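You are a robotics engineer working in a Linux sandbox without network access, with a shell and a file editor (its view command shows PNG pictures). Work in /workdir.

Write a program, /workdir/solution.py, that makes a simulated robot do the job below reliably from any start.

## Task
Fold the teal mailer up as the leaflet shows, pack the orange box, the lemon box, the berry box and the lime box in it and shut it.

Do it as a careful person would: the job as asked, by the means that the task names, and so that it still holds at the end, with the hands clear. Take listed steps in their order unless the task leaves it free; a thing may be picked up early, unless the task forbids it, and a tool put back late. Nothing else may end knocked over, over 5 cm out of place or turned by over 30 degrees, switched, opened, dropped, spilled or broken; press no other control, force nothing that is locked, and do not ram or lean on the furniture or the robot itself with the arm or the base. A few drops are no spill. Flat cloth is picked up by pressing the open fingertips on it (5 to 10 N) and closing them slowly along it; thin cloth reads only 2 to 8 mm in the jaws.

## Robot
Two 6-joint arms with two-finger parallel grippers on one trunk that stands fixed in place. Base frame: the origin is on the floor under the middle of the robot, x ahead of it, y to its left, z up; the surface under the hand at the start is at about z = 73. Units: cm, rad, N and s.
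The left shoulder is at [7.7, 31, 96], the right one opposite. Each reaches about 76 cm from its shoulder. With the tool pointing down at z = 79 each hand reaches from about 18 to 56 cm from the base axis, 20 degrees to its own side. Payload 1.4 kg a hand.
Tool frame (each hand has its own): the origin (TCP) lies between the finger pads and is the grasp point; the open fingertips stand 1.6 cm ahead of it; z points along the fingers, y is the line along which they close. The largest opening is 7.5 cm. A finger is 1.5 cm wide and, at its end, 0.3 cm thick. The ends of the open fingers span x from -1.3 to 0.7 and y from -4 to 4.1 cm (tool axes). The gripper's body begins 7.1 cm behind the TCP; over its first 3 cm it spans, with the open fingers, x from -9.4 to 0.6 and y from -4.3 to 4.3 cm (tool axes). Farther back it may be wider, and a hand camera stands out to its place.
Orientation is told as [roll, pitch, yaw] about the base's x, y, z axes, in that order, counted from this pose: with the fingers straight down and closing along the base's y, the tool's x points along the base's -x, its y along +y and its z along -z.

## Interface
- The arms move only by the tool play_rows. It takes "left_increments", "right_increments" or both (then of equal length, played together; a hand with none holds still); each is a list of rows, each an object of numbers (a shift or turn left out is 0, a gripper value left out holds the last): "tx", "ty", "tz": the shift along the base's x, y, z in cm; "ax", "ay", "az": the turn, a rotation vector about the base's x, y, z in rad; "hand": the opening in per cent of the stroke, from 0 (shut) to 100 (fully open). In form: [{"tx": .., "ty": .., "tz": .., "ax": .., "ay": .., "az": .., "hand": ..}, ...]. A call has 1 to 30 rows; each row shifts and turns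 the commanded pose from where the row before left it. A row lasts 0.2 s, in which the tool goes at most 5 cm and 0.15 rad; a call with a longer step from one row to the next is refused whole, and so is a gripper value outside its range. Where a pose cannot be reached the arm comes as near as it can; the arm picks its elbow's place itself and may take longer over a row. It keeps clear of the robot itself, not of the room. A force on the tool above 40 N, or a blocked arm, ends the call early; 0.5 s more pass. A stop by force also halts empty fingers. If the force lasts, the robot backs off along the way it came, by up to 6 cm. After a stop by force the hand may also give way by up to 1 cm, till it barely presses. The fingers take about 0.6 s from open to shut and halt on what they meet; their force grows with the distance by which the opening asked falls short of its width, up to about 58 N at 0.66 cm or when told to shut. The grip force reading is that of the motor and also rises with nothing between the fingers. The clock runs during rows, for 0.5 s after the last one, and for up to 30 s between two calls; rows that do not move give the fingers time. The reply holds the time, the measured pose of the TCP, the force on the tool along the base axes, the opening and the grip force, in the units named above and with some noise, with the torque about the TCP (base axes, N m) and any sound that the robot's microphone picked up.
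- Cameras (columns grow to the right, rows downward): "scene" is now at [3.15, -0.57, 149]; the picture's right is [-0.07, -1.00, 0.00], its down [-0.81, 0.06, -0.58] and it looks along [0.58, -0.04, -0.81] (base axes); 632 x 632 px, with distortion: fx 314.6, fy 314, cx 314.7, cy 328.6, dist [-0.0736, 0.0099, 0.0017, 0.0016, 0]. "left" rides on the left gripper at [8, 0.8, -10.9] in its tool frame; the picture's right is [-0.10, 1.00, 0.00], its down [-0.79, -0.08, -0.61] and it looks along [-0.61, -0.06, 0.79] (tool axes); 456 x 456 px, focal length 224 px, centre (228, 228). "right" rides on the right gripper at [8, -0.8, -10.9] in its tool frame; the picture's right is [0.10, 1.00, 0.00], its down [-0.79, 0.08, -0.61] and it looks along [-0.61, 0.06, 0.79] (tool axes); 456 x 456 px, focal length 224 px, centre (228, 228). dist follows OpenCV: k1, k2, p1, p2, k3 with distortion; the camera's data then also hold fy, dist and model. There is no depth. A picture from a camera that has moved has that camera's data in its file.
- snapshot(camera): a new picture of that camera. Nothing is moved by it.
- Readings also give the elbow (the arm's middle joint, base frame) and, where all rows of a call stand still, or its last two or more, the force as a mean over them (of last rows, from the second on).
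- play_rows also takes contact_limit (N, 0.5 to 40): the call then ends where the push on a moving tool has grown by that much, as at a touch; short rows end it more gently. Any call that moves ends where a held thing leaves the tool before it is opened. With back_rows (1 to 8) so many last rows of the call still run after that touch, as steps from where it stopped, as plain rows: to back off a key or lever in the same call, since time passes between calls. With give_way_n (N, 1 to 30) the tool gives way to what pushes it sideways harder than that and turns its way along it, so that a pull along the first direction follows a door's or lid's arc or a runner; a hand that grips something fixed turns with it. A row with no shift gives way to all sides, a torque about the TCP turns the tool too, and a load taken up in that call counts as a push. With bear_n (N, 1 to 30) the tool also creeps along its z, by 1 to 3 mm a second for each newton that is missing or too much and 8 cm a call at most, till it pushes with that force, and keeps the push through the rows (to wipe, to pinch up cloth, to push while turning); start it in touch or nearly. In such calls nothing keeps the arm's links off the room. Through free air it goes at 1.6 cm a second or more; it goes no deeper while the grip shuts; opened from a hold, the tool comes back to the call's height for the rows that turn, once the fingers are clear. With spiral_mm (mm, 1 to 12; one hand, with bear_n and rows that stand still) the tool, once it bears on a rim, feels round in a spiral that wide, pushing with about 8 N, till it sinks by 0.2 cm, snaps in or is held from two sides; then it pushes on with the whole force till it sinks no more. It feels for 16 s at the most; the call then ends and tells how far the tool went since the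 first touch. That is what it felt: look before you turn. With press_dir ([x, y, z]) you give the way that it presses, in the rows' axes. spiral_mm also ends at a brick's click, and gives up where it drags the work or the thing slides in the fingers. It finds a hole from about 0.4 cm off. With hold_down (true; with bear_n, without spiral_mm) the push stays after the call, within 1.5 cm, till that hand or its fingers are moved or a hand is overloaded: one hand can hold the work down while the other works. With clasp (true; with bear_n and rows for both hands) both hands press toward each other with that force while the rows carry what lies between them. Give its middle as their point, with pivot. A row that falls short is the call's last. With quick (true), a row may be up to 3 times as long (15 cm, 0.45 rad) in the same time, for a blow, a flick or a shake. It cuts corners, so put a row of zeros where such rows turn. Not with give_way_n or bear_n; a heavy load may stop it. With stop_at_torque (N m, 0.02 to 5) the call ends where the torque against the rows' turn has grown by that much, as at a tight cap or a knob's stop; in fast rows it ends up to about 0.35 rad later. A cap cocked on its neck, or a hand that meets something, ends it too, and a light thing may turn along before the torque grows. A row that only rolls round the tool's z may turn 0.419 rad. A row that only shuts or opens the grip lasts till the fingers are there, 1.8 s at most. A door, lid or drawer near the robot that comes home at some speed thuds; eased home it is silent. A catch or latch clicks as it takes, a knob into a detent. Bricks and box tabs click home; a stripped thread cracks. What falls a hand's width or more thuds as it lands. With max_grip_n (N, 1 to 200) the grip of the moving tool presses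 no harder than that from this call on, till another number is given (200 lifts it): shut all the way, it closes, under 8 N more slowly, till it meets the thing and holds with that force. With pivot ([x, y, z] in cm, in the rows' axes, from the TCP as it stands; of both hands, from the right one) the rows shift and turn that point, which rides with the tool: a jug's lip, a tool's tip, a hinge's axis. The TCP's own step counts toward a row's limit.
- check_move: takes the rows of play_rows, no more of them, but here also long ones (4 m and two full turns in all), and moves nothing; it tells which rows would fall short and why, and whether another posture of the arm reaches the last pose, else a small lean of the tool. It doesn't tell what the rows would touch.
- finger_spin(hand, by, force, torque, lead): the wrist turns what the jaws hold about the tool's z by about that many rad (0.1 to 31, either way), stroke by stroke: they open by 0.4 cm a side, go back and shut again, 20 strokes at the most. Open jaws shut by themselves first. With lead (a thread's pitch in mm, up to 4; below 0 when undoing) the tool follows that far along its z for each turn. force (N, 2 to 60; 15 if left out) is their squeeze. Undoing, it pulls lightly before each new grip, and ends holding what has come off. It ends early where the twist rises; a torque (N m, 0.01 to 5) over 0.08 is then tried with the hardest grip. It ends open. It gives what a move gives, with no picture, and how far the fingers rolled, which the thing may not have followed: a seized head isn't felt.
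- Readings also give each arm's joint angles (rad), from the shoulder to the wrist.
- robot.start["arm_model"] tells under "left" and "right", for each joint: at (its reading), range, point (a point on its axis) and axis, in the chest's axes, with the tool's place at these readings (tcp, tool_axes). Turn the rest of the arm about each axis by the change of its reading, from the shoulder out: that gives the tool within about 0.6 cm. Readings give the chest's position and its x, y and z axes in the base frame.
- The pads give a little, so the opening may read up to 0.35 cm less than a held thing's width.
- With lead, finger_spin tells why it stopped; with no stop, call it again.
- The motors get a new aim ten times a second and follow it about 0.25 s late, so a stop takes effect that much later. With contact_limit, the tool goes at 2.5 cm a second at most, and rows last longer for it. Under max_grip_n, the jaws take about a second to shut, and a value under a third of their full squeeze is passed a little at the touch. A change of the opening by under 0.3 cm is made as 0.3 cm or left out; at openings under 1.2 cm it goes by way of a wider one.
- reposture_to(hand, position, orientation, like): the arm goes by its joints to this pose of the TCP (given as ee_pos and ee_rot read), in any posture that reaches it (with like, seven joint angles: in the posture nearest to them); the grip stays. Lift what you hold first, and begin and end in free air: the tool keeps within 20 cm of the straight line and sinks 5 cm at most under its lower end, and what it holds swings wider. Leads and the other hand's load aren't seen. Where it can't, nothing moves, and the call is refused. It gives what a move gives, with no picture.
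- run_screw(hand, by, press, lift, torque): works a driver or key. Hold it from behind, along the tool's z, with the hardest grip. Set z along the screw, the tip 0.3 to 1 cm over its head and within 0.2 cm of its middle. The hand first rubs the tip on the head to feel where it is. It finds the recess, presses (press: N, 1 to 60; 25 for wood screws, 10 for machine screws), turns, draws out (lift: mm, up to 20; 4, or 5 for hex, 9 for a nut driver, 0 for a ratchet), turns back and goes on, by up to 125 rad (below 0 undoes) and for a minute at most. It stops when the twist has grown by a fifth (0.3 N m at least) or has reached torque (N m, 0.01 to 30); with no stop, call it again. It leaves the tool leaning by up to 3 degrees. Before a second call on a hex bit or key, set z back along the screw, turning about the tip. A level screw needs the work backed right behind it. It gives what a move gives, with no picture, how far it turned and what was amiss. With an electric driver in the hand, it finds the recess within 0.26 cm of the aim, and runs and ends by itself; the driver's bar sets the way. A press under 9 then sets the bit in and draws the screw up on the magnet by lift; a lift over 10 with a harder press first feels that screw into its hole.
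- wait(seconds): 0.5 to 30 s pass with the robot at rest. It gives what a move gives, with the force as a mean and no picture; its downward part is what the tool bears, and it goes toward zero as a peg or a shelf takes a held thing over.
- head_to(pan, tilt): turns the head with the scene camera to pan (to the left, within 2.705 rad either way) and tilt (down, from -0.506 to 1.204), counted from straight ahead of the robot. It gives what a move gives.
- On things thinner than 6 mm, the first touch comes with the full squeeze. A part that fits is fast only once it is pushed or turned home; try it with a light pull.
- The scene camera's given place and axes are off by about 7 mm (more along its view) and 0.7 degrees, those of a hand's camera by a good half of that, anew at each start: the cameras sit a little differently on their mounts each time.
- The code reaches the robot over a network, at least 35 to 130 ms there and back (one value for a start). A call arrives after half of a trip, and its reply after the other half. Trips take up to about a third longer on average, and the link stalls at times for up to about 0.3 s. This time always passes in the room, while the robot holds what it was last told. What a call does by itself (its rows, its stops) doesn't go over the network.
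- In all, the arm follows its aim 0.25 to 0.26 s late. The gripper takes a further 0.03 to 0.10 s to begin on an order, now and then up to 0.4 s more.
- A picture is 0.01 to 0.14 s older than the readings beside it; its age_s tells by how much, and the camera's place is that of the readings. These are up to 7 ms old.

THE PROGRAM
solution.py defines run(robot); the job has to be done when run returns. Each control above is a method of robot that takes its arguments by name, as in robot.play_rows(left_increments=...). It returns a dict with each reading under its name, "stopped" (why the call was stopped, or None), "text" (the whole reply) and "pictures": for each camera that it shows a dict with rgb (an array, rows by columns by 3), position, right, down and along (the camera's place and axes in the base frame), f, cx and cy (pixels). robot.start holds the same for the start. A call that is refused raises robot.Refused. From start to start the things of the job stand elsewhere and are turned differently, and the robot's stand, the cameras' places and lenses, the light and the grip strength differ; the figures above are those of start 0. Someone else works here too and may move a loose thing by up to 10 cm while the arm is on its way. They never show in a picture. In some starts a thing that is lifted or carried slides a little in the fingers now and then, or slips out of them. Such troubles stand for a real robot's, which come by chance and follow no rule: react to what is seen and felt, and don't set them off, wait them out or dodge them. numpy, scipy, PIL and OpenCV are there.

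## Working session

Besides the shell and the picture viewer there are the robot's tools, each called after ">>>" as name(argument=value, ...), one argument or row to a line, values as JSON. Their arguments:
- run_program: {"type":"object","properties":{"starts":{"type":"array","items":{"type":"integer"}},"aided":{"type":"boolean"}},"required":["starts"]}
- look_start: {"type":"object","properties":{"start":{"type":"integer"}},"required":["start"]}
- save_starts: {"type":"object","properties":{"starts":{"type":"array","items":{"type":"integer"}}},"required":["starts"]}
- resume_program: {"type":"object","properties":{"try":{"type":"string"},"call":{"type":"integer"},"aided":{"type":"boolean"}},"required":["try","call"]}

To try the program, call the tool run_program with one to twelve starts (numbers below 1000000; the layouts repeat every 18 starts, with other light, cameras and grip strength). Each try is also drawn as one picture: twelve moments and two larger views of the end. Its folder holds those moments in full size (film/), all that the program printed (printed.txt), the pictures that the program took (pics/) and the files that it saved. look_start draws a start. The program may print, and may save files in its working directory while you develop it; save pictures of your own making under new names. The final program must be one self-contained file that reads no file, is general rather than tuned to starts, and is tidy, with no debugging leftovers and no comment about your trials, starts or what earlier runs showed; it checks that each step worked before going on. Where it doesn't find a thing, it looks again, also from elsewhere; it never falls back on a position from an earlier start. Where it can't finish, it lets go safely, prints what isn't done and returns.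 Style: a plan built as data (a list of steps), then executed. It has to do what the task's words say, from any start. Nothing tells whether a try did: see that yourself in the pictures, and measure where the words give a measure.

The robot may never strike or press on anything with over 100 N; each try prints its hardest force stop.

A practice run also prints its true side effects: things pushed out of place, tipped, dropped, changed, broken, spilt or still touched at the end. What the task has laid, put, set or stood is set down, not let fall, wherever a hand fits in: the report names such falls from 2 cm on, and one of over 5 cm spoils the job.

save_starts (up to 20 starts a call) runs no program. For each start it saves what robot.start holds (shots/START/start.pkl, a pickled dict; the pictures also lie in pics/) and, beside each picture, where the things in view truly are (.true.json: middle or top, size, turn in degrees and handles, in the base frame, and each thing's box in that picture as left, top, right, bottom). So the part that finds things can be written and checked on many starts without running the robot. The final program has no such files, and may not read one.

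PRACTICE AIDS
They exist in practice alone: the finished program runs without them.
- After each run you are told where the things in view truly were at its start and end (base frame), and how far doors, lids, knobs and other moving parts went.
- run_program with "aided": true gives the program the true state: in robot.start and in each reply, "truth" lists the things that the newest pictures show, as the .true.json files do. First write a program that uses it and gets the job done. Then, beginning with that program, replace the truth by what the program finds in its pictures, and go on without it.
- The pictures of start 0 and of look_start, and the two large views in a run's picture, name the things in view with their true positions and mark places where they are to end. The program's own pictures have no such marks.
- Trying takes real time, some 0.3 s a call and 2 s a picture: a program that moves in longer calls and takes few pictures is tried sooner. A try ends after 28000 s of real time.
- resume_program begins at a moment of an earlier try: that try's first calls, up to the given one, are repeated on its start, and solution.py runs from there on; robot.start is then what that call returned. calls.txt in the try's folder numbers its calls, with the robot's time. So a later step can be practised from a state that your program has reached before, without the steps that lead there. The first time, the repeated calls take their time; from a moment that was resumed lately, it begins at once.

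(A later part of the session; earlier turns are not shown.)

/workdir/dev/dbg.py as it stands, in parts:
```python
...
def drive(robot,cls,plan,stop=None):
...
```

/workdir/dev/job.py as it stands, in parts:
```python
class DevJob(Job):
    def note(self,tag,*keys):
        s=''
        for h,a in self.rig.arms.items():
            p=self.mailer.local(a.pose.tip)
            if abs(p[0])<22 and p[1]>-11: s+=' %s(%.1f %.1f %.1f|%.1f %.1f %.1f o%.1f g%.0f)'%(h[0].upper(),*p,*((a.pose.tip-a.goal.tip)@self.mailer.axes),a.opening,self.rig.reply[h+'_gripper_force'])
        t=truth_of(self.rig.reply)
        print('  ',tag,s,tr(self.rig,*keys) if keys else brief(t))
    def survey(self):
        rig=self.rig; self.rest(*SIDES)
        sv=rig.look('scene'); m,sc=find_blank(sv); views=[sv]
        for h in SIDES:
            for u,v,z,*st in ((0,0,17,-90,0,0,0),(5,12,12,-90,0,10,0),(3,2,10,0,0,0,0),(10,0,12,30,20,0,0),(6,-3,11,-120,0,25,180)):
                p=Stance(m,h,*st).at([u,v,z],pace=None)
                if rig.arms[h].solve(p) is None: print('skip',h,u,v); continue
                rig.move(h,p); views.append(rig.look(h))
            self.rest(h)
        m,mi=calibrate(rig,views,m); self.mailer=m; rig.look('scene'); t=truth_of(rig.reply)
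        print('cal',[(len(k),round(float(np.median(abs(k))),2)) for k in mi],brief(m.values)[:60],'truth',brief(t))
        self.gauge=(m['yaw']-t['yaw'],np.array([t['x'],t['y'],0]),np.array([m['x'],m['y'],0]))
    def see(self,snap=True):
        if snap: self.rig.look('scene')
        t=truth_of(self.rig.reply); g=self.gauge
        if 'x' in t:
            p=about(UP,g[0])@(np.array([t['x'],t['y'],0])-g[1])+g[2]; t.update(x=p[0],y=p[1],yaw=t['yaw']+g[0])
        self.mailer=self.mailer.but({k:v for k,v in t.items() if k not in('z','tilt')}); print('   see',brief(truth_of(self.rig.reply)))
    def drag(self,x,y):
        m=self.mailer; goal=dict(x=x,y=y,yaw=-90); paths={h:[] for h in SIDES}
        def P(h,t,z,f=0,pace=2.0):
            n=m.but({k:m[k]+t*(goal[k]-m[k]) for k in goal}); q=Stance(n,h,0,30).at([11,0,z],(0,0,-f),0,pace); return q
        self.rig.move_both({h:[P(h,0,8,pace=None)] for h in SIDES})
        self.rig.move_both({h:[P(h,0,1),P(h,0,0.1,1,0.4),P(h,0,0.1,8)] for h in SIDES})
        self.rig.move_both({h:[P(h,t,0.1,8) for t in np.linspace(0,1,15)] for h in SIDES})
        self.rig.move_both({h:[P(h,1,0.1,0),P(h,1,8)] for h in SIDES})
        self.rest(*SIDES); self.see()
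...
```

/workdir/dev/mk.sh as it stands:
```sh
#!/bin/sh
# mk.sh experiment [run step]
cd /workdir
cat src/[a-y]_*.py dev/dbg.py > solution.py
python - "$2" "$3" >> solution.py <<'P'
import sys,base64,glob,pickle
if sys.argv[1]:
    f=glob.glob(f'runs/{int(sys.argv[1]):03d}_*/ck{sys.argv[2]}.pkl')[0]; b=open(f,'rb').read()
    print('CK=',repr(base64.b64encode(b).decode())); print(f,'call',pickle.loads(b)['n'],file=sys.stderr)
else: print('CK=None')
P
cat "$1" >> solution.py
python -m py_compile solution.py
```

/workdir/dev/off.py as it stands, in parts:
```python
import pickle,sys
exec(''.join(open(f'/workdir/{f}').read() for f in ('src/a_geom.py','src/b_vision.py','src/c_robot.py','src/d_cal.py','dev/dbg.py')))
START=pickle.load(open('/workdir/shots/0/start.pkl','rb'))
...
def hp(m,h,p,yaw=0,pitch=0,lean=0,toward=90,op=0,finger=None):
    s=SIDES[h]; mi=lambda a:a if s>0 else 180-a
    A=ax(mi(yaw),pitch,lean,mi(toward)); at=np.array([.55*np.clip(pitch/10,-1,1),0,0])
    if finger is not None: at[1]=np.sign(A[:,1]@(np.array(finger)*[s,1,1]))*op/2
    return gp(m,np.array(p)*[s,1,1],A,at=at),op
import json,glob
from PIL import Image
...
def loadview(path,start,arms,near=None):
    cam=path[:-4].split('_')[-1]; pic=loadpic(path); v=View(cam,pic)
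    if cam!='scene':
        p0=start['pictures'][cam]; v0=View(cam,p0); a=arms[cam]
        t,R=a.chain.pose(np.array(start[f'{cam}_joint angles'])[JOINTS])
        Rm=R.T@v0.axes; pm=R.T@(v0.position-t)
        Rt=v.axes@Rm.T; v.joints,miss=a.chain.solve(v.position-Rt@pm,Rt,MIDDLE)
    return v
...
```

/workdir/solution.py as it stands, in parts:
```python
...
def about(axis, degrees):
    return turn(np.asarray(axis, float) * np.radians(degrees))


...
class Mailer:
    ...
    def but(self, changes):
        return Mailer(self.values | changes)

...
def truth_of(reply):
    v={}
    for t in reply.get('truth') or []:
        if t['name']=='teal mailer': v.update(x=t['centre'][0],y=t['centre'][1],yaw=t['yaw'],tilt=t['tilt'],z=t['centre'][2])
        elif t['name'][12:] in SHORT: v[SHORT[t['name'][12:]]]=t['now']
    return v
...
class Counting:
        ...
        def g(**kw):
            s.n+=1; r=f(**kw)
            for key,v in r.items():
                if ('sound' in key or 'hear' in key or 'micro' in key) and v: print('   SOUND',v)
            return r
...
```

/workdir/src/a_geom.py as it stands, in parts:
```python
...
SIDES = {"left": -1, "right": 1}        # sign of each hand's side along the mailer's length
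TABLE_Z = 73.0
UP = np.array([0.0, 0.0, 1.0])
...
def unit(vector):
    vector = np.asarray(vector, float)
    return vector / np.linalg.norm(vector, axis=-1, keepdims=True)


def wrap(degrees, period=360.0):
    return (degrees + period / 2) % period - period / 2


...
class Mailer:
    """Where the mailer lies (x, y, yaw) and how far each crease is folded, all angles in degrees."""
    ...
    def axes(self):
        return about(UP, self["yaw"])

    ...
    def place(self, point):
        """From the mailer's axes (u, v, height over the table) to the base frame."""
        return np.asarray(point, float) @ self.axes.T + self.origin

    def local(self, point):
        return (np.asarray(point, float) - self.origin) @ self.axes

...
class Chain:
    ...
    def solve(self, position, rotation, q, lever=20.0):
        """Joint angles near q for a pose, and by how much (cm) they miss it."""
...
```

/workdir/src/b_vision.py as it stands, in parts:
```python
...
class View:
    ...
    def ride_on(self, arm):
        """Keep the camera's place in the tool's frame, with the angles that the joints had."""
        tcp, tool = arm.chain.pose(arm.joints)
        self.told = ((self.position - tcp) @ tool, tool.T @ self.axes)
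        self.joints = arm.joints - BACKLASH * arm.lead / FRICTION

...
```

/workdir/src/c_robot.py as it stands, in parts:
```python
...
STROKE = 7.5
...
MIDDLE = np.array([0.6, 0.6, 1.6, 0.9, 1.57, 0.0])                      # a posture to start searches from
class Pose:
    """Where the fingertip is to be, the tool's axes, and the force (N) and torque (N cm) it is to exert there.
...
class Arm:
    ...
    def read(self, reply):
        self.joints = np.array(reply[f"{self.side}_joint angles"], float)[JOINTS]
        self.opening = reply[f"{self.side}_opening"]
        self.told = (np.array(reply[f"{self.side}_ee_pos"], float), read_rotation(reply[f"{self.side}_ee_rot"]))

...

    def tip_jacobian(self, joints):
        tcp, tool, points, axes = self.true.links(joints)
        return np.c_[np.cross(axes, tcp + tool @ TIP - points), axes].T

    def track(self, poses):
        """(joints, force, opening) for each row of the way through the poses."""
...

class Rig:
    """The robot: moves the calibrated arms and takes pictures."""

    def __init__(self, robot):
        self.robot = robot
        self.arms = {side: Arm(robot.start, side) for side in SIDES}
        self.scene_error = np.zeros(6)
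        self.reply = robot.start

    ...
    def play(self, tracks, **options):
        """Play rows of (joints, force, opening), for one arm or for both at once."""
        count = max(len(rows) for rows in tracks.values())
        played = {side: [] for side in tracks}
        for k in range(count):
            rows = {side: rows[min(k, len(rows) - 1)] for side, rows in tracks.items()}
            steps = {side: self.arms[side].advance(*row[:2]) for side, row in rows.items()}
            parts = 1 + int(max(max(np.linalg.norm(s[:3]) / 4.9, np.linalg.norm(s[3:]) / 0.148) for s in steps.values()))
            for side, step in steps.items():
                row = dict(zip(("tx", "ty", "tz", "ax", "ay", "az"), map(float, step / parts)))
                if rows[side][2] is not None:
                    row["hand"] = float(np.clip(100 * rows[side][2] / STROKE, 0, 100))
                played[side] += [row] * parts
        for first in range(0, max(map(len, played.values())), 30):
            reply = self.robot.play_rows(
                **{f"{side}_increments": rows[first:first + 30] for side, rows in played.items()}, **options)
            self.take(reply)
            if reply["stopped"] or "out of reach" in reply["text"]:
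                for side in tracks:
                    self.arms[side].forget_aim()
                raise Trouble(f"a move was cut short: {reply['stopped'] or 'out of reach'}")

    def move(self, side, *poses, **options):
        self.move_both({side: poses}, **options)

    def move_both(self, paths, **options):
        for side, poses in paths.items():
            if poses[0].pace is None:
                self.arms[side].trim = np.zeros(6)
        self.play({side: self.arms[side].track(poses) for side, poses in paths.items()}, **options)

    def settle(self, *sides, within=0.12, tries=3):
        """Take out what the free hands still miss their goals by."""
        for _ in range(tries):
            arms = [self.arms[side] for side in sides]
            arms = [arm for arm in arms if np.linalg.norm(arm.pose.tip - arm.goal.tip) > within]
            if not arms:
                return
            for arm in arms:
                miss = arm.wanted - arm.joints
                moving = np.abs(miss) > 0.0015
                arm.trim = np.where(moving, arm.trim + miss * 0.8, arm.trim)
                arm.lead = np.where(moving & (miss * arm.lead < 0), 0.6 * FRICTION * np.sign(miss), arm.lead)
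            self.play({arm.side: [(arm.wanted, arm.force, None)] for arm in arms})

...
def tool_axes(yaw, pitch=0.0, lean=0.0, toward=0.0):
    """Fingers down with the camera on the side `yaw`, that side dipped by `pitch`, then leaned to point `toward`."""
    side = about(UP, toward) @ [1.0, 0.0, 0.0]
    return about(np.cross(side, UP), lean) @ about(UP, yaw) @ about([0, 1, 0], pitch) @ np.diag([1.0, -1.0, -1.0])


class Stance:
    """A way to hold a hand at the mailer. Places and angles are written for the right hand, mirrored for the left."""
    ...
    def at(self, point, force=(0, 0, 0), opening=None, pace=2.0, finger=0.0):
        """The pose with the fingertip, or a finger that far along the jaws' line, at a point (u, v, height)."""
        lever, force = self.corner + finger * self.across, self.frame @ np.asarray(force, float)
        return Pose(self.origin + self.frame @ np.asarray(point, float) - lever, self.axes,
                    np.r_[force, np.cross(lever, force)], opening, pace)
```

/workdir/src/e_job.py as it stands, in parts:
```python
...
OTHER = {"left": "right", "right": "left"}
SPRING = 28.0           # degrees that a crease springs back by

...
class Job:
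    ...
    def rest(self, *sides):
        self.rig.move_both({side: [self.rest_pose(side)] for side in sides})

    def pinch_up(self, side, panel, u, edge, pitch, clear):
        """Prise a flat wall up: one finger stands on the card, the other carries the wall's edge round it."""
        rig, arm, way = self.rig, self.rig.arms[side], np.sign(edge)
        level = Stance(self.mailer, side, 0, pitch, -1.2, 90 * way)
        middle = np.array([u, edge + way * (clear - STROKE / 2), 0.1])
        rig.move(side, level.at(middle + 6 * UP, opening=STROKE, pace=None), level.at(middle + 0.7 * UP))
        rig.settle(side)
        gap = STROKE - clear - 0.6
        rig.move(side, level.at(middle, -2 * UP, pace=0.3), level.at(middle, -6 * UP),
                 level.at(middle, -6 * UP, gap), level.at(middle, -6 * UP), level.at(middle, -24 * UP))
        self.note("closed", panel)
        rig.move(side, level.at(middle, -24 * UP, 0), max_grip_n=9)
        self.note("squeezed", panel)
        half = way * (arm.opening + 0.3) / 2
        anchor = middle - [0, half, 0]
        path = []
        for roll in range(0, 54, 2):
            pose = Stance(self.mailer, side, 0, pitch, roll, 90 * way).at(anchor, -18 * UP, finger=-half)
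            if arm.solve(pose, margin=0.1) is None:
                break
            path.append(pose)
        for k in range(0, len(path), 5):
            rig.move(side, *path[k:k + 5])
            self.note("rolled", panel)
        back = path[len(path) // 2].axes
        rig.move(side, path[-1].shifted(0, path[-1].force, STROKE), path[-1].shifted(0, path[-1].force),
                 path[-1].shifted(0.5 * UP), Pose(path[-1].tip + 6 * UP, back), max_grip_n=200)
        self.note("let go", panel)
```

View /tmp/g.png

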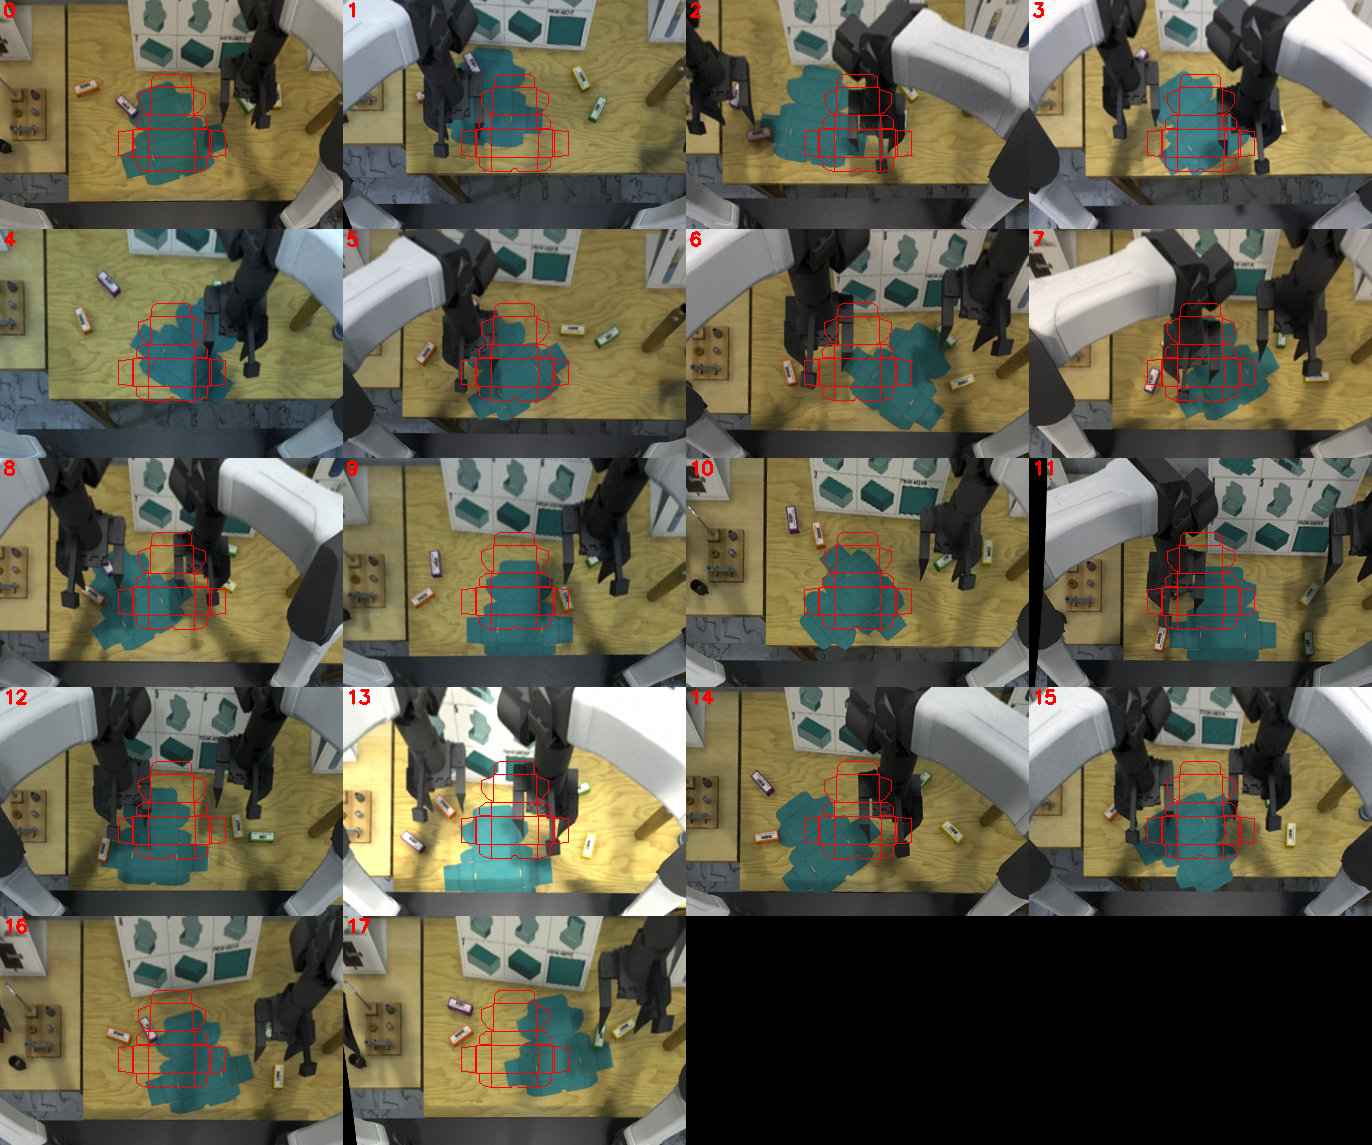

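```bash
cd /workdir; python - <<'E'
p='dev/off.py'; s=open(p).read()
i=s.index("def hp("); j=s.index("import json,glob")
s=s[:i]+'''def hp(m,h,p,yaw=0,pitch=0,lean=0,toward=90,op=0,finger=0):
    return Stance(m,h,yaw,pitch,lean,toward).at(p,finger=finger),op
'''+s[j:]
s=s.replace("Rt=v.axes@Rm.T; v.joints,miss=a.chain.solve(v.position-Rt@pm,Rt,MIDDLE)","Rt=v.axes@Rm.T; a.joints,miss=a.chain.solve(v.position-Rt@pm,Rt,MIDDLE); a.lead=np.zeros(6); v.ride_on(a)")
open(p,'w').write(s)
p='dev/job.py'; s=open(p).read()
s=s.replace("p=Stance(m,h,*st).at([u,v,z],pace=None)","p=Stance(m,h,*st).at([u,v,z],opening=STROKE,pace=None)")
i=s.index("    def drag(");
s=s[:i]+'''    def drag(self,x,y,N=8,mu=0.4):
        m=self.mailer; rig=self.rig; side='left' if m['y']>0 else 'right'; pivot=[0,5,0.15]
        swing=wrap(-90-m['yaw']); a,b=m.place(pivot),Mailer(dict(x=x,y=y,yaw=-90)).place(pivot)
        def P(t,z=0,f=0,drag=0,pace=1.0):
            return Pose(a+t*(b-a)+z*UP,tool_axes(-140*SIDES[side]+(t-.5)*swing),drag*f*unit(b-a)-f*UP,STROKE,pace)
        rig.move(side,P(0,6,pace=None),P(0,1,pace=2),P(0,0,2,pace=.4),P(0,0,N)); self.note('down','x','y','yaw')
        for t in (.33,.66,1): rig.move(side,P(t,0,N,mu)); self.note('drag','x','y','yaw')
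        rig.move(side,P(1,0,N),P(1,0,0),P(1,6,pace=2)); self.note('up','x','y','yaw')
        self.rest(side); self.see()
PLAN=[('survey',),('drag',32,-6),('drag',37,0)]
def run(robot): drive(robot,DevJob,PLAN)
'''
open(p,'w').write(s)
E
sh dev/mk.sh dev/job.py
```

```text
(no output)
```

>>> run_program(
  starts=[5],
  aided=true,
)

```text
start 5: the program ran to its end; ended at 71 s after 35 calls; force stops 0; side effects: none; picture: runs/015_start5/film.png
truly, at the start (base frame, cm): teal mailer middle [37.2, 0.6, 73.1], turned -57.0 degrees; orange box middle [46.4, 32.7, 73.9], turned 145.0 degrees; teal mailer inside top [37.6, 0.8, 73.2], turned -57.0 degrees; lemon box middle [54.5, -17.8, 73.9], turned -93.0 degrees; berry box middle [61.9, 18.7, 73.9], turned -51.0 degrees; lime box middle [52.3, -29.8, 73.9], turned 125.0 degrees; teal mailer left outer wall middle [31.4, 9.7, 73.1], turned to -0.0 degrees (shut 90.0, open 0.0); teal mailer left wall top middle [29.9, 12.0, 73.1], turned to -0.0 degrees (shut 90.0, open 0.0); teal mailer left inner wall middle [28.5, 14.3, 73.1], turned to -0.0 degrees (shut 90.0, open 0.0); teal mailer left back ear middle [37.9, 13.1, 73.1], turned to 0.0 degrees (shut 90.0, open 0.0); teal mailer left front ear middle [25.7, 5.3, 73.1], turned to -0.0 degrees (shut 90.0, open 0.0); teal mailer back wall middle [43.5, 4.6, 73.1], turned to -0.0 degrees (shut 90.0, open 0.0); teal mailer front wall middle [31.0, -3.3, 73.1], turned to 0.0 degrees (shut 90.0, open 0.0); teal mailer left lid wing middle [44.7, 16.4, 73.1], turned to 0.0 degrees (shut 90.0, open 0.0); flask cup middle [47.5, -60.0, 89.6], turned -90.0 degrees; teal mailer lid middle [49.6, 8.5, 73.1], turned to -0.0 degrees (shut 90.0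, open 0.0)
truly, at the end (base frame, cm): teal mailer middle [35.6, -0.9, 73.1], turned -82.0 degrees; orange box middle [46.4, 32.7, 73.9], turned 145.0 degrees; teal mailer inside top [36.0, -0.9, 73.2], turned -82.0 degrees; lemon box middle [54.5, -17.8, 73.9], turned -93.0 degrees; berry box middle [61.9, 18.7, 73.9], turned -51.0 degrees; lime box middle [52.3, -29.8, 73.9], turned 125.0 degrees; teal mailer left inner wall middle [33.3, 15.1, 73.1], turned to -0.0 degrees (shut 90.0, open 0.0); teal mailer right front ear middle [29.9, -12.0, 73.1], turned to 0.3 degrees (shut 90.0, open 0.0); teal mailer right inner wall middle [37.9, -17.0, 73.1], turned to 0.0 degrees (shut 90.0, open 0.0); teal mailer right wall top middle [37.5, -14.3, 73.1], turned to 0.0 degrees (shut 90.0, open 0.0); teal mailer left wall top middle [33.7, 12.5, 73.1], turned to -0.0 degrees (shut 90.0, open 0.0); teal mailer right outer wall middle [37.2, -11.6, 73.1], turned to 0.2 degrees (shut 90.0, open 0.0); teal mailer left front ear middle [27.0, 8.1, 73.1], turned to 0.3 degrees (shut 90.0, open 0.0); teal mailer left outer wall middle [34.1, 9.8, 73.1], turned to 0.0 degrees (shut 90.0, open 0.0); teal mailer left back ear middle [41.4, 10.1, 73.1], turned to 0.5 degrees (shut 90.0, open 0.0); teal mailer front wall middle [28.3, -2.0, 73.1], turned to 0.2 degrees (shut 90.0, open 0.0)
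truly, parts that move: teal mailer left outer wall turns from 90 (shut) to 0 (open) degrees: -0 at the start, -0 to 0.1 on the way, 0 at the end; teal mailer left wall top turns from 90 (shut) to 0 (open) degrees: -0 at the start, -0 to -0 on the way, -0 at the end; teal mailer left inner wall turns from 90 (shut) to 0 (open) degrees: -0 at the start, -0 to -0 on the way, -0 at the end; teal mailer left back ear turns from 90 (shut) to 0 (open) degrees: 0 at the start, 0 to 0.5 on the way, 0.5 at the end; teal mailer left front ear turns from 90 (shut) to 0 (open) degrees: -0 at the start, -0 to 0.3 on the way, 0.3 at the end; teal mailer back wall turns from 90 (shut) to 0 (open) degrees: -0 at the start, -0 to 0.1 on the way, -0 at the end; teal mailer front wall turns from 90 (shut) to 0 (open) degrees: 0 at the start, 0 to 0.2 on the way, 0.2 at the end; teal mailer left lid wing turns from 90 (shut) to 0 (open) degrees: 0 at the start, 0 to 0.4 on the way, 0.4 at the end
[0 call 0 t0] survey
skip right 5 12
skip right 10 0
cal [(244, 0.07), (206, 0.24), (145, 0.21), (135, 0.18), (120, 0.1), (176, 0.26), (201, 0.16), (146, 0.37), (187, 0.21)] x=37.8903 yaw=-57.9261 truth x=37.2 yaw=-57 z=73.1
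[1 call 21 t35] drag 32 -6
   down  L(-0.1 4.8 -0.3|-0.1 -0.2 -0.4 o7.5 g0) 37.2 0.6 -57
   drag  L(1.6 1.9 -0.2|0.1 -0.1 -0.3 o7.5 g0) 35.7 -1.2 -63
   drag  L(3.2 -1.1 -0.2|0.1 -0.1 -0.4 o7.5 g0) 34.4 -2.9 -68
   drag  L(5.0 -4.1 -0.2|0.2 -0.1 -0.4 o7.5 g0) 33.2 -4.5 -73
   up  L(4.8 -4.0 5.9|-0.0 0.1 -0.2 o7.5 g0) 33.2 -4.5 -73
   see x=33.2 y=-4.5 yaw=-73 z=73.1
[2 call 28 t59] drag 37 0
   down  R(0.2 4.8 -0.1|0.2 -0.2 -0.2 o7.5 g0) 33.2 -4.5 -73
   drag  R(-0.3 5.9 -0.1|0.4 -0.5 -0.2 o7.5 g0) 33.7 -3.6 -76
   drag  R(-1.3 7.4 -0.0|0.2 -0.4 -0.2 o7.5 g0) 34.6 -2.3 -79
   drag  R(-2.2 8.9 -0.0|0.1 -0.3 -0.2 o7.5 g0) 35.6 -1 -82
   up  R(-2.2 9.3 6.0|0.1 0.1 -0.2 o7.5 g0) 35.6 -0.9 -82
   see x=35.6 yaw=-82 z=73.1
[3 call 35] end
```

```bash
cd /workdir; python - <<'E'
p='dev/job.py'; s=open(p).read()
i=s.index("PLAN=");
open('dev/base.py','w').write(s[:i])
E
cat > dev/x1.py <<'E'
def test(self):
    rig=self.rig; side='right'; k=0
    for N,pace,pitch,op in ((3,1,0,7.5),(8,1,0,7.5),(20,1,0,7.5),(8,.3,0,7.5),(8,3,0,7.5),(8,1,25,7.5),(8,1,-15,7.5)):
        k+=1; out=[]
        for sw,d in ((40*(-1)**k,0),(0,5*(-1)**k)):
            m=self.mailer; a=m.place([0,3,.15]); b=a+[0,d,0]
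            def P(t,z=0,f=0,drag=0,pace=pace):
                A=tool_axes(-120+(t-.5)*sw,pitch)
                return Pose(a+t*(b-a)+z*UP-0.55*np.clip(pitch/10,-1,1)*A[:,0],A,drag*f*np.sign(d)*np.array([0,1,0])-f*UP,op,pace)
            try: rig.move(side,P(0,2,pace=None if k==1 else 2),P(0,0,2,pace=.4),P(0,0,N),P(1,0,N,.45),P(1,0,N),P(1,0,0),P(1,2,pace=2))
            except Trouble as e: print(e); continue
            t=truth_of(rig.reply); g=self.gauge; p=about(UP,g[0])@(np.array([t['x'],t['y'],0])-g[1])+g[2]
            self.mailer=n=m.but(dict(x=p[0],y=p[1],yaw=t['yaw']+g[0]))
            out.append('cmd %d %d -> yaw %.0f d %s'%(sw,d,n['yaw']-m['yaw'],(n.place([0,3,.15])-a)[:2].round(1)))
        print(N,pace,pitch,op,*out,sep=' | ')
DevJob.test=test
PLAN=[('survey',),('test',)]
def run(robot): drive(robot,DevJob,PLAN)
E
sed -i 's#^cat "$1" >> solution.py#cat dev/base.py "$1" >> solution.py#' dev/mk.sh; sh dev/mk.sh dev/x1.py 15 1
```

```text
runs/015_start5/ck1.pkl call 21
```

>>> resume_program(
  try="015_start5",
  call=21,
  aided=true,
)

```text
start 5: the program ran to its end; ended at 108 s after 12 calls; force stops 0; side effects: none; picture: runs/016_start5/film.png
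truly, at the start (base frame, cm): teal mailer middle [37.2, 0.6, 73.1], turned -57.0 degrees; orange box middle [46.4, 32.7, 73.9], turned 145.0 degrees; teal mailer inside top [37.6, 0.8, 73.2], turned -57.0 degrees; lemon box middle [54.5, -17.8, 73.9], turned -93.0 degrees; berry box middle [61.9, 18.7, 73.9], turned -51.0 degrees; lime box middle [52.3, -29.8, 73.9], turned 125.0 degrees; teal mailer left outer wall middle [31.4, 9.7, 73.1], turned to -0.0 degrees (shut 90.0, open 0.0); teal mailer left wall top middle [29.9, 12.0, 73.1], turned to -0.0 degrees (shut 90.0, open 0.0); teal mailer left inner wall middle [28.5, 14.3, 73.1], turned to -0.0 degrees (shut 90.0, open 0.0); teal mailer left back ear middle [37.9, 13.1, 73.1], turned to 0.0 degrees (shut 90.0, open 0.0); teal mailer left front ear middle [25.7, 5.3, 73.1], turned to -0.0 degrees (shut 90.0, open 0.0); teal mailer back wall middle [43.5, 4.6, 73.1], turned to -0.0 degrees (shut 90.0, open 0.0); teal mailer front wall middle [31.0, -3.3, 73.1], turned to 0.0 degrees (shut 90.0, open 0.0); teal mailer left lid wing middle [44.7, 16.4, 73.1], turned to 0.0 degrees (shut 90.0, open 0.0); flask cup middle [47.5, -60.0, 89.6], turned -90.0 degrees; teal mailer lid middle [49.6, 8.5, 73.1], turned to -0.0 degrees (shut 90.0, open 0.0)
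truly, at the end (base frame, cm): teal mailer middle [38.7, 0.7, 73.1], turned -55.0 degrees; orange box middle [46.4, 32.7, 73.9], turned 145.0 degrees; teal mailer inside top [39.1, 0.9, 73.2], turned -55.0 degrees; lemon box middle [54.5, -17.8, 73.9], turned -93.0 degrees; berry box middle [61.9, 18.7, 73.9], turned -51.0 degrees; lime box middle [52.3, -29.8, 73.9], turned 125.0 degrees; teal mailer back wall middle [44.8, 5.0, 73.1], turned to 0.0 degrees (shut 90.0, open 0.0); teal mailer left back ear middle [38.8, 13.1, 73.1], turned to 0.8 degrees (shut 90.0, open 0.0); teal mailer left outer wall middle [32.5, 9.5, 73.1], turned to 0.1 degrees (shut 90.0, open 0.0); teal mailer front wall middle [32.7, -3.6, 73.1], turned to 0.5 degrees (shut 90.0, open 0.0); teal mailer lid middle [50.7, 9.2, 73.1], turned to -0.0 degrees (shut 90.0, open 0.0); teal mailer right back ear middle [50.5, -3.4, 73.1], turned to 0.5 degrees (shut 90.0, open 0.0); teal mailer right outer wall middle [45.0, -8.1, 73.1], turned to 0.1 degrees (shut 90.0, open 0.0); teal mailer left wall top middle [30.9, 11.7, 73.1], turned to 0.0 degrees (shut 90.0, open 0.0); teal mailer left front ear middle [27.0, 4.8, 73.1], turned to 0.6 degrees (shut 90.0, open 0.0); teal mailer left lid wing middle [45.5, 16.8, 73.1], turned to 0.4 degrees (shut 90.0, open 0.0)
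truly, parts that move: teal mailer left outer wall turns from 90 (shut) to 0 (open) degrees: -0 at the start, -0 to 0.4 on the way, 0.1 at the end; teal mailer left wall top turns from 90 (shut) to 0 (open) degrees: -0 at the start, -0 to -0 on the way, 0 at the end; teal mailer left inner wall turns from 90 (shut) to 0 (open) degrees: -0 at the start, -0 to -0 on the way, -0 at the end; teal mailer left back ear turns from 90 (shut) to 0 (open) degrees: 0 at the start, 0 to 0.8 on the way, 0.8 at the end; teal mailer left front ear turns from 90 (shut) to 0 (open) degrees: -0 at the start, -0 to 0.6 on the way, 0.6 at the end; teal mailer back wall turns from 90 (shut) to 0 (open) degrees: -0 at the start, -0 to 0.1 on the way, 0 at the end; teal mailer front wall turns from 90 (shut) to 0 (open) degrees: 0 at the start, 0 to 0.6 on the way, 0.5 at the end; teal mailer left lid wing turns from 90 (shut) to 0 (open) degrees: 0 at the start, 0 to 0.4 on the way, 0.4 at the end
[1 call 21 t46] test
3 | 1 | 0 | 7.5 | cmd -40 0 -> yaw -2 d [0.4 0.5] | cmd 0 -5 -> yaw 0 d [-0.  -1.9]
the right hand cannot reach [40.8  4.6 73.2]
8 | 1 | 0 | 7.5 | cmd 40 0 -> yaw 3 d [0. 0.]
20 | 1 | 0 | 7.5 | cmd -40 0 -> yaw -2 d [0.1 0. ] | cmd 0 -5 -> yaw 1 d [ 0.3 -3.1]
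8 | 0.3 | 0 | 7.5 | cmd 40 0 -> yaw 3 d [0.1 0. ] | cmd 0 5 -> yaw -1 d [0.1 3.3]
8 | 3 | 0 | 7.5 | cmd -40 0 -> yaw -3 d [0.1 0.2] | cmd 0 -5 -> yaw 1 d [ 0.  -2.3]
8 | 1 | 25 | 7.5 | cmd 40 0 -> yaw 3 d [ 0.  -0.1] | cmd 0 5 -> yaw -1 d [0.4 3.5]
the right hand cannot reach [41.8  1.9 75.3]
the right hand cannot reach [41.7  2.3 75.3]
8 | 1 | -15 | 7.5
[2 call 33] end
```

```bash
cd /workdir; python - <<'E'
p='dev/base.py'; s=open(p).read()
i=s.index("    def drag(");
s=s[:i]
open(p,'w').write(s)
p='src/e_job.py'; s=open(p).read()
s=s.replace('''    def pinch_up(''','''    def stroke(self, goal, spots):
        """Press fingertips on these spots of the flat blank and slide it toward a goal; it follows only in part."""
        paths = {}
        for side, spot in spots.items():
            arm, start, end = self.rig.arms[side], self.mailer.place(spot), goal.place(spot)
            centre, swing = self.mailer.place(CENTRE), wrap(goal["yaw"] - self.mailer["yaw"])
            shift = goal.place(CENTRE) - centre
            way = [centre + t * shift + about(UP, t * swing) @ (start - centre) for t in np.linspace(0, 1 / FOLLOW, 7)]
            axes = arm.easy_axes(way)
            drags = [-8 * UP + 3.5 * unit(b - a) for a, b in zip(way, way[1:])]
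            paths[side] = ([Pose(start + 7 * UP, axes, opening=0, pace=None)],
                           [Pose(start + UP, axes), Pose(start, axes, -2 * UP, pace=0.4), Pose(start, axes, -8 * UP)],
                           [Pose(point, axes, drag, pace=1.0) for point, drag in zip(way[1:], drags)],
                           [Pose(way[-1], axes, -8 * UP), Pose(way[-1], axes), Pose(way[-1] + 7 * UP, axes)])
        self.rig.move_together(paths)

    def square_up(self, x):
        for _ in range(12):
            mailer, final = self.mailer, Mailer({"x": x, "y": 0.0, "yaw": -90.0})
            swing, shift = wrap(final["yaw"] - mailer["yaw"]), final.place(CENTRE) - mailer.place(CENTRE)
            if abs(swing) < 3 and np.linalg.norm(shift) < 1.2:
                return
            if np.linalg.norm(shift) > 4:
                shift *= min(1, 10 / np.linalg.norm(shift))
                side = "left" if (mailer.place(CENTRE) + shift / 2)[1] > 0 else "right"
                near = mailer.local([34, -6 * SIDES[side], TABLE_Z] - shift) - CENTRE
                spots, swing = {side: CENTRE + near * min(1, 5 / np.linalg.norm(near))}, 0
            else:
                swing = np.clip(swing, -35, 35)
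                spots = {side: CENTRE + about(UP, -90 - mailer["yaw"] - swing / FOLLOW / 2) @ [11 * sign, 0, 0]
                         for side, sign in SIDES.items()}
            goal = mailer.but({"yaw": mailer["yaw"] + swing})
            corner = goal.origin + mailer.place(CENTRE) + shift - goal.place(CENTRE)
            self.stroke(goal.but({"x": corner[0], "y": corner[1]}), spots)
            self.rest(*spots)
            self.see()

    def pinch_up(''')
s=s.replace('''SPRING =''','''CENTRE = np.array([0.0, 6.0, 0.15])     # middle of the flat blank's upper face
FOLLOW = 0.65           # share of the fingers' way that a blank dragged by them goes
SPRING =''')
open(p,'w').write(s)
p='src/c_robot.py'; s=open(p).read()
s=s.replace('''    def tip_jacobian(''','''    def easy_axes(self, points):
        """The most upright axes, the camera toward the shoulder, in which the fingertip gets to all the points."""
        away = np.mean(points, 0) - self.chain.points[0]
        yaw = np.degrees(np.arctan2(-away[1], -away[0]))
        for pitch in (0, 10, 20, 30, 38):
            axes = tool_axes(yaw, pitch)
            if all(self.solve(Pose(point, axes), margin=0.2) is not None for point in points):
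                break
        return axes

    def tip_jacobian(''')
s=s.replace('''    def settle(''','''    def move_together(self, stages):
        """Move hands through lists of poses, stage by stage, so that they begin and end each stage at once."""
        for paths in zip(*stages.values()):
            self.move_both(dict(zip(stages, paths)))

    def settle(''')
s=s.replace('''            rows = {side: rows[min(k, len(rows) - 1)] for side, rows in tracks.items()}
''','''            rows = {side: row_at(rows, (k + 1) / count) for side, rows in tracks.items()}
''')
s=s.replace('''class Rig:''','''def row_at(rows, share):
    """The row of (joints, force, opening) at a share of the way through a track."""
    place = max(share * len(rows) - 1, 0)
    (joints, force, _), after = rows[int(place)], rows[min(int(np.ceil(place)), len(rows) - 1)]
    return joints + place % 1 * (after[0] - joints), force + place % 1 * (after[1] - force), after[2]


class Rig:''')
open(p,'w').write(s)
E
cat > dev/x1.py <<'E'
PLAN=[('survey',),('square_up',38)]
def run(robot): drive(robot,DevJob,PLAN)
E
sh dev/mk.sh dev/x1.py 15 1
```

```text
runs/015_start5/ck1.pkl call 21
```

>>> resume_program(
  try="015_start5",
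  call=21,
  aided=true,
)

```text
start 5: the program ran to its end; ended at 70 s after 12 calls; force stops 0; side effects: none; picture: runs/017_start5/film.png
truly, at the start (base frame, cm): teal mailer middle [37.2, 0.6, 73.1], turned -57.0 degrees; orange box middle [46.4, 32.7, 73.9], turned 145.0 degrees; teal mailer inside top [37.6, 0.8, 73.2], turned -57.0 degrees; lemon box middle [54.5, -17.8, 73.9], turned -93.0 degrees; berry box middle [61.9, 18.7, 73.9], turned -51.0 degrees; lime box middle [52.3, -29.8, 73.9], turned 125.0 degrees; teal mailer left outer wall middle [31.4, 9.7, 73.1], turned to -0.0 degrees (shut 90.0, open 0.0); teal mailer left wall top middle [29.9, 12.0, 73.1], turned to -0.0 degrees (shut 90.0, open 0.0); teal mailer left inner wall middle [28.5, 14.3, 73.1], turned to -0.0 degrees (shut 90.0, open 0.0); teal mailer left back ear middle [37.9, 13.1, 73.1], turned to 0.0 degrees (shut 90.0, open 0.0); teal mailer left front ear middle [25.7, 5.3, 73.1], turned to -0.0 degrees (shut 90.0, open 0.0); teal mailer back wall middle [43.5, 4.6, 73.1], turned to -0.0 degrees (shut 90.0, open 0.0); teal mailer front wall middle [31.0, -3.3, 73.1], turned to 0.0 degrees (shut 90.0, open 0.0); teal mailer left lid wing middle [44.7, 16.4, 73.1], turned to 0.0 degrees (shut 90.0, open 0.0); flask cup middle [47.5, -60.0, 89.6], turned -90.0 degrees; teal mailer lid middle [49.6, 8.5, 73.1], turned to -0.0 degrees (shut 90.0, open 0.0)
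truly, at the end (base frame, cm): teal mailer middle [37.7, 0.6, 73.1], turned -87.0 degrees; orange box middle [46.4, 32.7, 73.9], turned 145.0 degrees; teal mailer inside top [38.1, 0.6, 73.2], turned -87.0 degrees; lemon box middle [54.5, -17.9, 73.9], turned -92.0 degrees; berry box middle [61.9, 18.7, 73.9], turned -51.0 degrees; lime box middle [52.3, -29.8, 73.9], turned 125.0 degrees; teal mailer left inner wall middle [36.9, 16.8, 73.1], turned to -0.0 degrees (shut 90.0, open 0.0); teal mailer right inner wall middle [38.5, -15.6, 73.1], turned to -0.0 degrees (shut 90.0, open 0.0); teal mailer left front ear middle [30.0, 10.4, 73.1], turned to 0.1 degrees (shut 90.0, open 0.0); teal mailer right front ear middle [30.9, -9.9, 73.1], turned to 0.2 degrees (shut 90.0, open 0.0); teal mailer left wall top middle [37.0, 14.1, 73.1], turned to 0.3 degrees (shut 90.0, open 0.0); teal mailer right wall top middle [38.3, -12.9, 73.1], turned to 0.6 degrees (shut 90.0, open 0.0); teal mailer left outer wall middle [37.2, 11.4, 73.1], turned to -0.0 degrees (shut 90.0, open 0.0); teal mailer right outer wall middle [38.2, -10.2, 73.1], turned to 0.1 degrees (shut 90.0, open 0.0); teal mailer left back ear middle [44.4, 11.1, 73.1], turned to -0.0 degrees (shut 90.0, open 0.0); teal mailer right back ear middle [45.4, -9.2, 73.1], turned to 0.0 degrees (shut 90.0, open 0.0)
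truly, parts that move: teal mailer left outer wall turns from 90 (shut) to 0 (open) degrees: -0 at the start, -0 to 0.1 on the way, -0 at the end; teal mailer left wall top turns from 90 (shut) to 0 (open) degrees: -0 at the start, -0 to 0.3 on the way, 0.3 at the end; teal mailer left inner wall turns from 90 (shut) to 0 (open) degrees: -0 at the start, -0 to -0 on the way, -0 at the end; teal mailer left back ear turns from 90 (shut) to 0 (open) degrees: 0 at the start, -0.1 to 0 on the way, -0 at the end; teal mailer left front ear turns from 90 (shut) to 0 (open) degrees: -0 at the start, -0 to 0.1 on the way, 0.1 at the end; teal mailer back wall turns from 90 (shut) to 0 (open) degrees: -0 at the start, -0 to -0 on the way, -0 at the end; teal mailer front wall turns from 90 (shut) to 0 (open) degrees: 0 at the start, 0 to 0.4 on the way, 0.4 at the end; teal mailer left lid wing turns from 90 (shut) to 0 (open) degrees: 0 at the start, 0 to 0.1 on the way, 0.1 at the end
[1 call 21 t46] square_up 38
   see x=36.8 yaw=-96 z=73.1
   see x=37.7 yaw=-87 z=73.1
[2 call 33] end
```

```bash
cd /workdir; python - <<'E'
p='src/e_job.py'; s=open(p).read()
s=s.replace("FOLLOW = 0.65 ","FOLLOW = 0.8  ")
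i=s.index("    def pinch_up(")
s=s[:i]+'''    def pinch(self, side, panel, crease, way, length, pitch, target, most=40, clear=0.5, press=22, grip=14, step=3):
        """Raise a panel with one hand: a finger stands on the card, the other carries the panel's edge round it.

        crease is the point (u, v) of the crease to work at, way the direction (degrees) from there to the edge.
        """
        rig, arm, first = self.rig, self.rig.arms[side], max(self.mailer[panel], 0.0)
        out, yaw = about(UP, way)[:, 0], 0 if way else -90
        behind = min(GAP - clear - 0.6 - length * np.cos(np.radians(first)) + 0.6, 2.6)
        anchor, sign = np.r_[crease, 0.1] - behind * out, np.sign(out.sum())

        def edge(angle):
            return np.array([behind + length * np.cos(np.radians(angle)), length * np.sin(np.radians(angle))])

        def pose(roll, gap, force, short=None, lift=0.0, pace=2.0):
            stance = Stance(self.mailer, side, yaw, pitch, roll, way)
            return stance.at(anchor + lift * UP, -force * UP, None if short is None else gap - GAP + STROKE - short,
                             pace, -sign * gap / 2)

        def level(gap, force, short=None, lift=0.0, pace=2.0):
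            return Stance(self.mailer, side, yaw, pitch, -1.0, way).at(
                anchor + lift * UP + gap / 2 * out, -force * UP, None if short is None else gap - GAP + STROKE - short, pace)

        gap, height = edge(first)
        wide = min(GAP, gap + 1.2)
        rig.move(side, level(wide, 0, 0, height + 5, None), level(wide, 0, lift=0.7))
        rig.settle(side)
        rig.move(side, level(wide, 2, pace=0.3), level(wide, 6), level(gap, 6, 0), level(gap, press))
        rig.move(side, level(gap, press, 0.7), *[level(gap, press)] * 3, max_grip_n=grip)
        self.note("squeezed %.2f" % gap, panel)
        path = []
        for angle in np.linspace(first, target, int((target - first) / step) + 2)[1:]:
            along, up = edge(angle)
            roll = min(np.degrees(np.arctan2(up, along) - np.arcsin(height / np.hypot(along, up))), most)
            gap = along * np.cos(np.radians(roll)) + up * np.sin(np.radians(roll))
            path.append(pose(roll, gap, press, np.interp(angle, [70, 95], [0.7, 0.0])))
            if len(path) % 4 == 0 or angle == target:
                rig.move(side, *path)
                self.note("rolled %.0f for %.0f gap %.2f" % (roll, angle, gap), panel)
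                path = []
        wide = min(GAP, gap + 3.5)
        rig.move(side, pose(roll, wide, press, 0), pose(roll, wide, 5), pose(roll, wide, 0, lift=0.5), max_grip_n=200)
        rig.move(side, pose(roll, wide, 0, lift=5), pose(0, wide, 0, lift=8))
        self.note("let go", panel)
'''
s=s.replace("SPRING =","GAP = 7.8               # between the open fingertips\nSPRING =")
open(p,'w').write(s)
E
cat > dev/x1.py <<'E'
PLAN=[('survey',),('square_up',38),('pinch','right','back',(9.5,4.89),90,4.75,18,46,40,0.9),('rest','right'),('see',),
 ('pinch','right','front',(3,-4.89),-90,5.0,36,46),('see',False),('pinch','right','front',(3,-4.89),-90,5.0,36,75),('see',False),('pinch','right','front',(3,-4.89),-90,5.0,36,115),('rest','right'),('see',)]
def run(robot): drive(robot,DevJob,PLAN)
E
sh dev/mk.sh dev/x1.py 17 2
```

```text
runs/017_start5/ck2.pkl call 33
```

>>> resume_program(
  try="017_start5",
  call=33,
  aided=true,
)

```text
start 5: the program ran to its end; ended at 168 s after 52 calls; force stops 0; side effects: none; picture: runs/018_start5/film.png
truly, at the start (base frame, cm): teal mailer middle [37.2, 0.6, 73.1], turned -57.0 degrees; orange box middle [46.4, 32.7, 73.9], turned 145.0 degrees; teal mailer inside top [37.6, 0.8, 73.2], turned -57.0 degrees; lemon box middle [54.5, -17.8, 73.9], turned -93.0 degrees; berry box middle [61.9, 18.7, 73.9], turned -51.0 degrees; lime box middle [52.3, -29.8, 73.9], turned 125.0 degrees; teal mailer left outer wall middle [31.4, 9.7, 73.1], turned to -0.0 degrees (shut 90.0, open 0.0); teal mailer left wall top middle [29.9, 12.0, 73.1], turned to -0.0 degrees (shut 90.0, open 0.0); teal mailer left inner wall middle [28.5, 14.3, 73.1], turned to -0.0 degrees (shut 90.0, open 0.0); teal mailer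 left back ear middle [37.9, 13.1, 73.1], turned to 0.0 degrees (shut 90.0, open 0.0); teal mailer left front ear middle [25.7, 5.3, 73.1], turned to -0.0 degrees (shut 90.0, open 0.0); teal mailer back wall middle [43.5, 4.6, 73.1], turned to -0.0 degrees (shut 90.0, open 0.0); teal mailer front wall middle [31.0, -3.3, 73.1], turned to 0.0 degrees (shut 90.0, open 0.0); teal mailer left lid wing middle [44.7, 16.4, 73.1], turned to 0.0 degrees (shut 90.0, open 0.0); flask cup middle [47.5, -60.0, 89.6], turned -90.0 degrees; teal mailer lid middle [49.6, 8.5, 73.1], turned to -0.0 degrees (shut 90.0, open 0.0)
truly, at the end (base frame, cm): teal mailer middle [37.6, 0.7, 73.1], turned -88.0 degrees; orange box middle [46.4, 32.7, 73.9], turned 145.0 degrees; teal mailer inside top [38.0, 0.7, 73.2], turned -88.0 degrees; lemon box middle [54.5, -17.9, 73.9], turned -92.0 degrees; berry box middle [61.9, 18.7, 73.9], turned -51.0 degrees; lime box middle [52.3, -29.8, 73.9], turned 125.0 degrees; teal mailer left front ear middle [31.2, 10.6, 75.1], turned to 0.0 degrees (shut 90.0, open 0.0); teal mailer right front ear middle [32.0, -9.7, 75.1], turned to 1.3 degrees (shut 90.0, open 0.0); teal mailer left inner wall middle [37.0, 16.9, 73.1], turned to -0.0 degrees (shut 90.0, open 0.0); teal mailer right inner wall middle [38.3, -15.5, 73.2], turned to -0.0 degrees (shut 90.0, open 0.0); teal mailer left wall top middle [37.1, 14.2, 73.1], turned to 0.2 degrees (shut 90.0, open 0.0); teal mailer right wall top middle [38.2, -12.8, 73.1], turned to 0.7 degrees (shut 90.0, open 0.0); teal mailer left outer wall middle [37.2, 11.5, 73.1], turned to 0.2 degrees (shut 90.0, open 0.0); teal mailer right outer wall middle [38.1, -10.1, 73.1], turned to 0.1 degrees (shut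 90.0, open 0.0); teal mailer left back ear middle [44.5, 11.1, 73.1], turned to 0.2 degrees (shut 90.0, open 0.0); teal mailer front wall middle [31.5, 0.4, 75.2], turned to 60.2 degrees (shut 90.0, open 0.0)
truly, parts that move: teal mailer left outer wall turns from 90 (shut) to 0 (open) degrees: -0 at the start, -0 to 0.2 on the way, 0.2 at the end; teal mailer left wall top turns from 90 (shut) to 0 (open) degrees: -0 at the start, -0 to 0.3 on the way, 0.2 at the end; teal mailer left inner wall turns from 90 (shut) to 0 (open) degrees: -0 at the start, -0 to -0 on the way, -0 at the end; teal mailer left back ear turns from 90 (shut) to 0 (open) degrees: 0 at the start, -0.1 to 0.2 on the way, 0.2 at the end; teal mailer left front ear turns from 90 (shut) to 0 (open) degrees: -0 at the start, -0 to 0.1 on the way, 0 at the end; teal mailer back wall turns from 90 (shut) to 0 (open) degrees: -0 at the start, -0 to 11.2 on the way, 0 at the end; teal mailer front wall turns from 90 (shut) to 0 (open) degrees: 0 at the start, 0 to 120.6 on the way, 60.2 at the end; teal mailer left lid wing turns from 90 (shut) to 0 (open) degrees: 0 at the start, 0 to 0.1 on the way, 0.1 at the end
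ch right back (9.5, 4.89) 90 4.75 18 46 40 0.9
   squeezed 6.90  R(9.2 6.2 -0.1|0.2 0.0 -0.4 o6.7 g14) 0.7
   rolled 8 for 12 gap 6.87  R(9.2 6.2 0.5|0.2 0.1 -0.3 o6.6 g10) 11.2
   rolled 16 for 23 gap 6.78  R(9.2 5.5 0.6|0.3 -0.5 -0.5 o6.0 g0) 0.3
   rolled 24 for 34 gap 6.63  R(9.3 5.0 0.8|0.3 -0.7 -0.8 o5.6 g0) 0.2
   rolled 32 for 46 gap 6.43  R(9.1 4.7 1.2|0.2 -0.6 -0.8 o5.5 g0) 0.2
   let go  R(8.9 6.7 8.7|-0.1 0.0 0.4 o7.5 g0) 0.2
[3 call 45 t93] rest right
[4 call 46 t95] see
   see x=37.9 yaw=-87 z=73.1 rfe=1.4 rbe=1
[5 call 47 t95] pinch right front (3, -4.89) -90 5.0 36 46
   squeezed 7.30  R(3.5 -7.1 -0.3|0.9 -0.9 -0.8 o6.7 g14) 0.3
   rolled 8 for 12 gap 7.27  R(3.5 -7.1 0.2|0.9 -0.9 -0.7 o6.7 g12) 12.4
   rolled 16 for 23 gap 7.17  R(3.3 -6.6 1.0|0.8 -0.6 -0.4 o6.6 g12) 24
   rolled 24 for 35 gap 7.02  R(3.2 -6.3 1.4|0.7 -0.6 -0.4 o6.2 g9) 34.8
   rolled 32 for 46 gap 6.80  R(3.3 -6.1 1.7|0.7 -0.7 -0.5 o5.9 g4) 44.3
   let go  R(2.5 -6.4 8.7|-0.0 0.1 0.2 o7.5 g0) 17
[6 call 58 t118] see False
   see x=37.8 yaw=-88 z=73.1 front=17 rfe=1.3 rbe=1
[7 call 58 t118] pinch right front (3, -4.89) -90 5.0 36 75
   squeezed 7.30  R(3.5 -6.7 -0.4|0.9 -0.6 -0.8 o7.0 g14) 16.9
   rolled 8 for 29 gap 7.16  R(3.5 -6.6 0.2|0.9 -0.7 -0.6 o6.8 g11) 30.5
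   rolled 15 for 40 gap 6.96  R(3.3 -6.1 1.0|0.8 -0.5 -0.3 o6.5 g8) 43.4
   rolled 23 for 52 gap 6.69  R(3.2 -5.9 1.3|0.7 -0.6 -0.4 o5.9 g8) 53.8
   rolled 30 for 63 gap 6.36  R(3.2 -5.8 1.6|0.7 -0.8 -0.4 o5.5 g2) 62.4
   rolled 38 for 75 gap 5.98  R(3.3 -5.7 1.7|0.7 -1.1 -0.5 o5.1 g0) 67.4
   let go  R(2.5 -6.0 8.6|-0.1 0.2 0.2 o7.5 g0) 31.1
[8 call 70 t141] see False
   see x=37.8 yaw=-88 z=73.1 front=31.1 rfe=1.3 rbe=1
[9 call 70 t141] pinch right front (3, -4.89) -90 5.0 36 115
   squeezed 6.88  R(3.2 -6.3 -0.2|0.7 -0.6 -0.6 o6.5 g12) 32.1
   rolled 7 for 43 gap 6.64  R(3.1 -6.3 0.4|0.6 -0.8 -0.4 o6.0 g10) 48.1
   rolled 15 for 55 gap 6.32  R(3.0 -5.9 0.9|0.4 -0.7 -0.3 o5.5 g8) 59.5
   rolled 22 for 67 gap 5.94  R(3.0 -5.7 1.1|0.4 -0.8 -0.4 o5.0 g3) 69
   rolled 29 for 79 gap 5.48  R(3.0 -5.3 1.4|0.4 -0.7 -0.4 o4.8 g0) 76.9
   rolled 36 for 91 gap 4.96  R(3.0 -4.9 1.4|0.5 -0.8 -0.4 o4.4 g0) 88.1
   rolled 40 for 103 gap 4.26  R(3.0 -4.7 1.5|0.5 -0.9 -0.3 o3.9 g5) 97.3
   rolled 40 for 115 gap 3.29  R(2.7 -3.1 1.1|0.2 0.2 -0.3 o3.0 g0) 120.6
   let go  R(2.4 -5.4 8.6|-0.1 0.3 0.2 o6.5 g0) 60.2
[10 call 83 t166] rest right
[11 call 84 t168] see
   see x=37.6 yaw=-88 z=73.1 rfe=1.3 front=60.2
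[12 call 85] end
```

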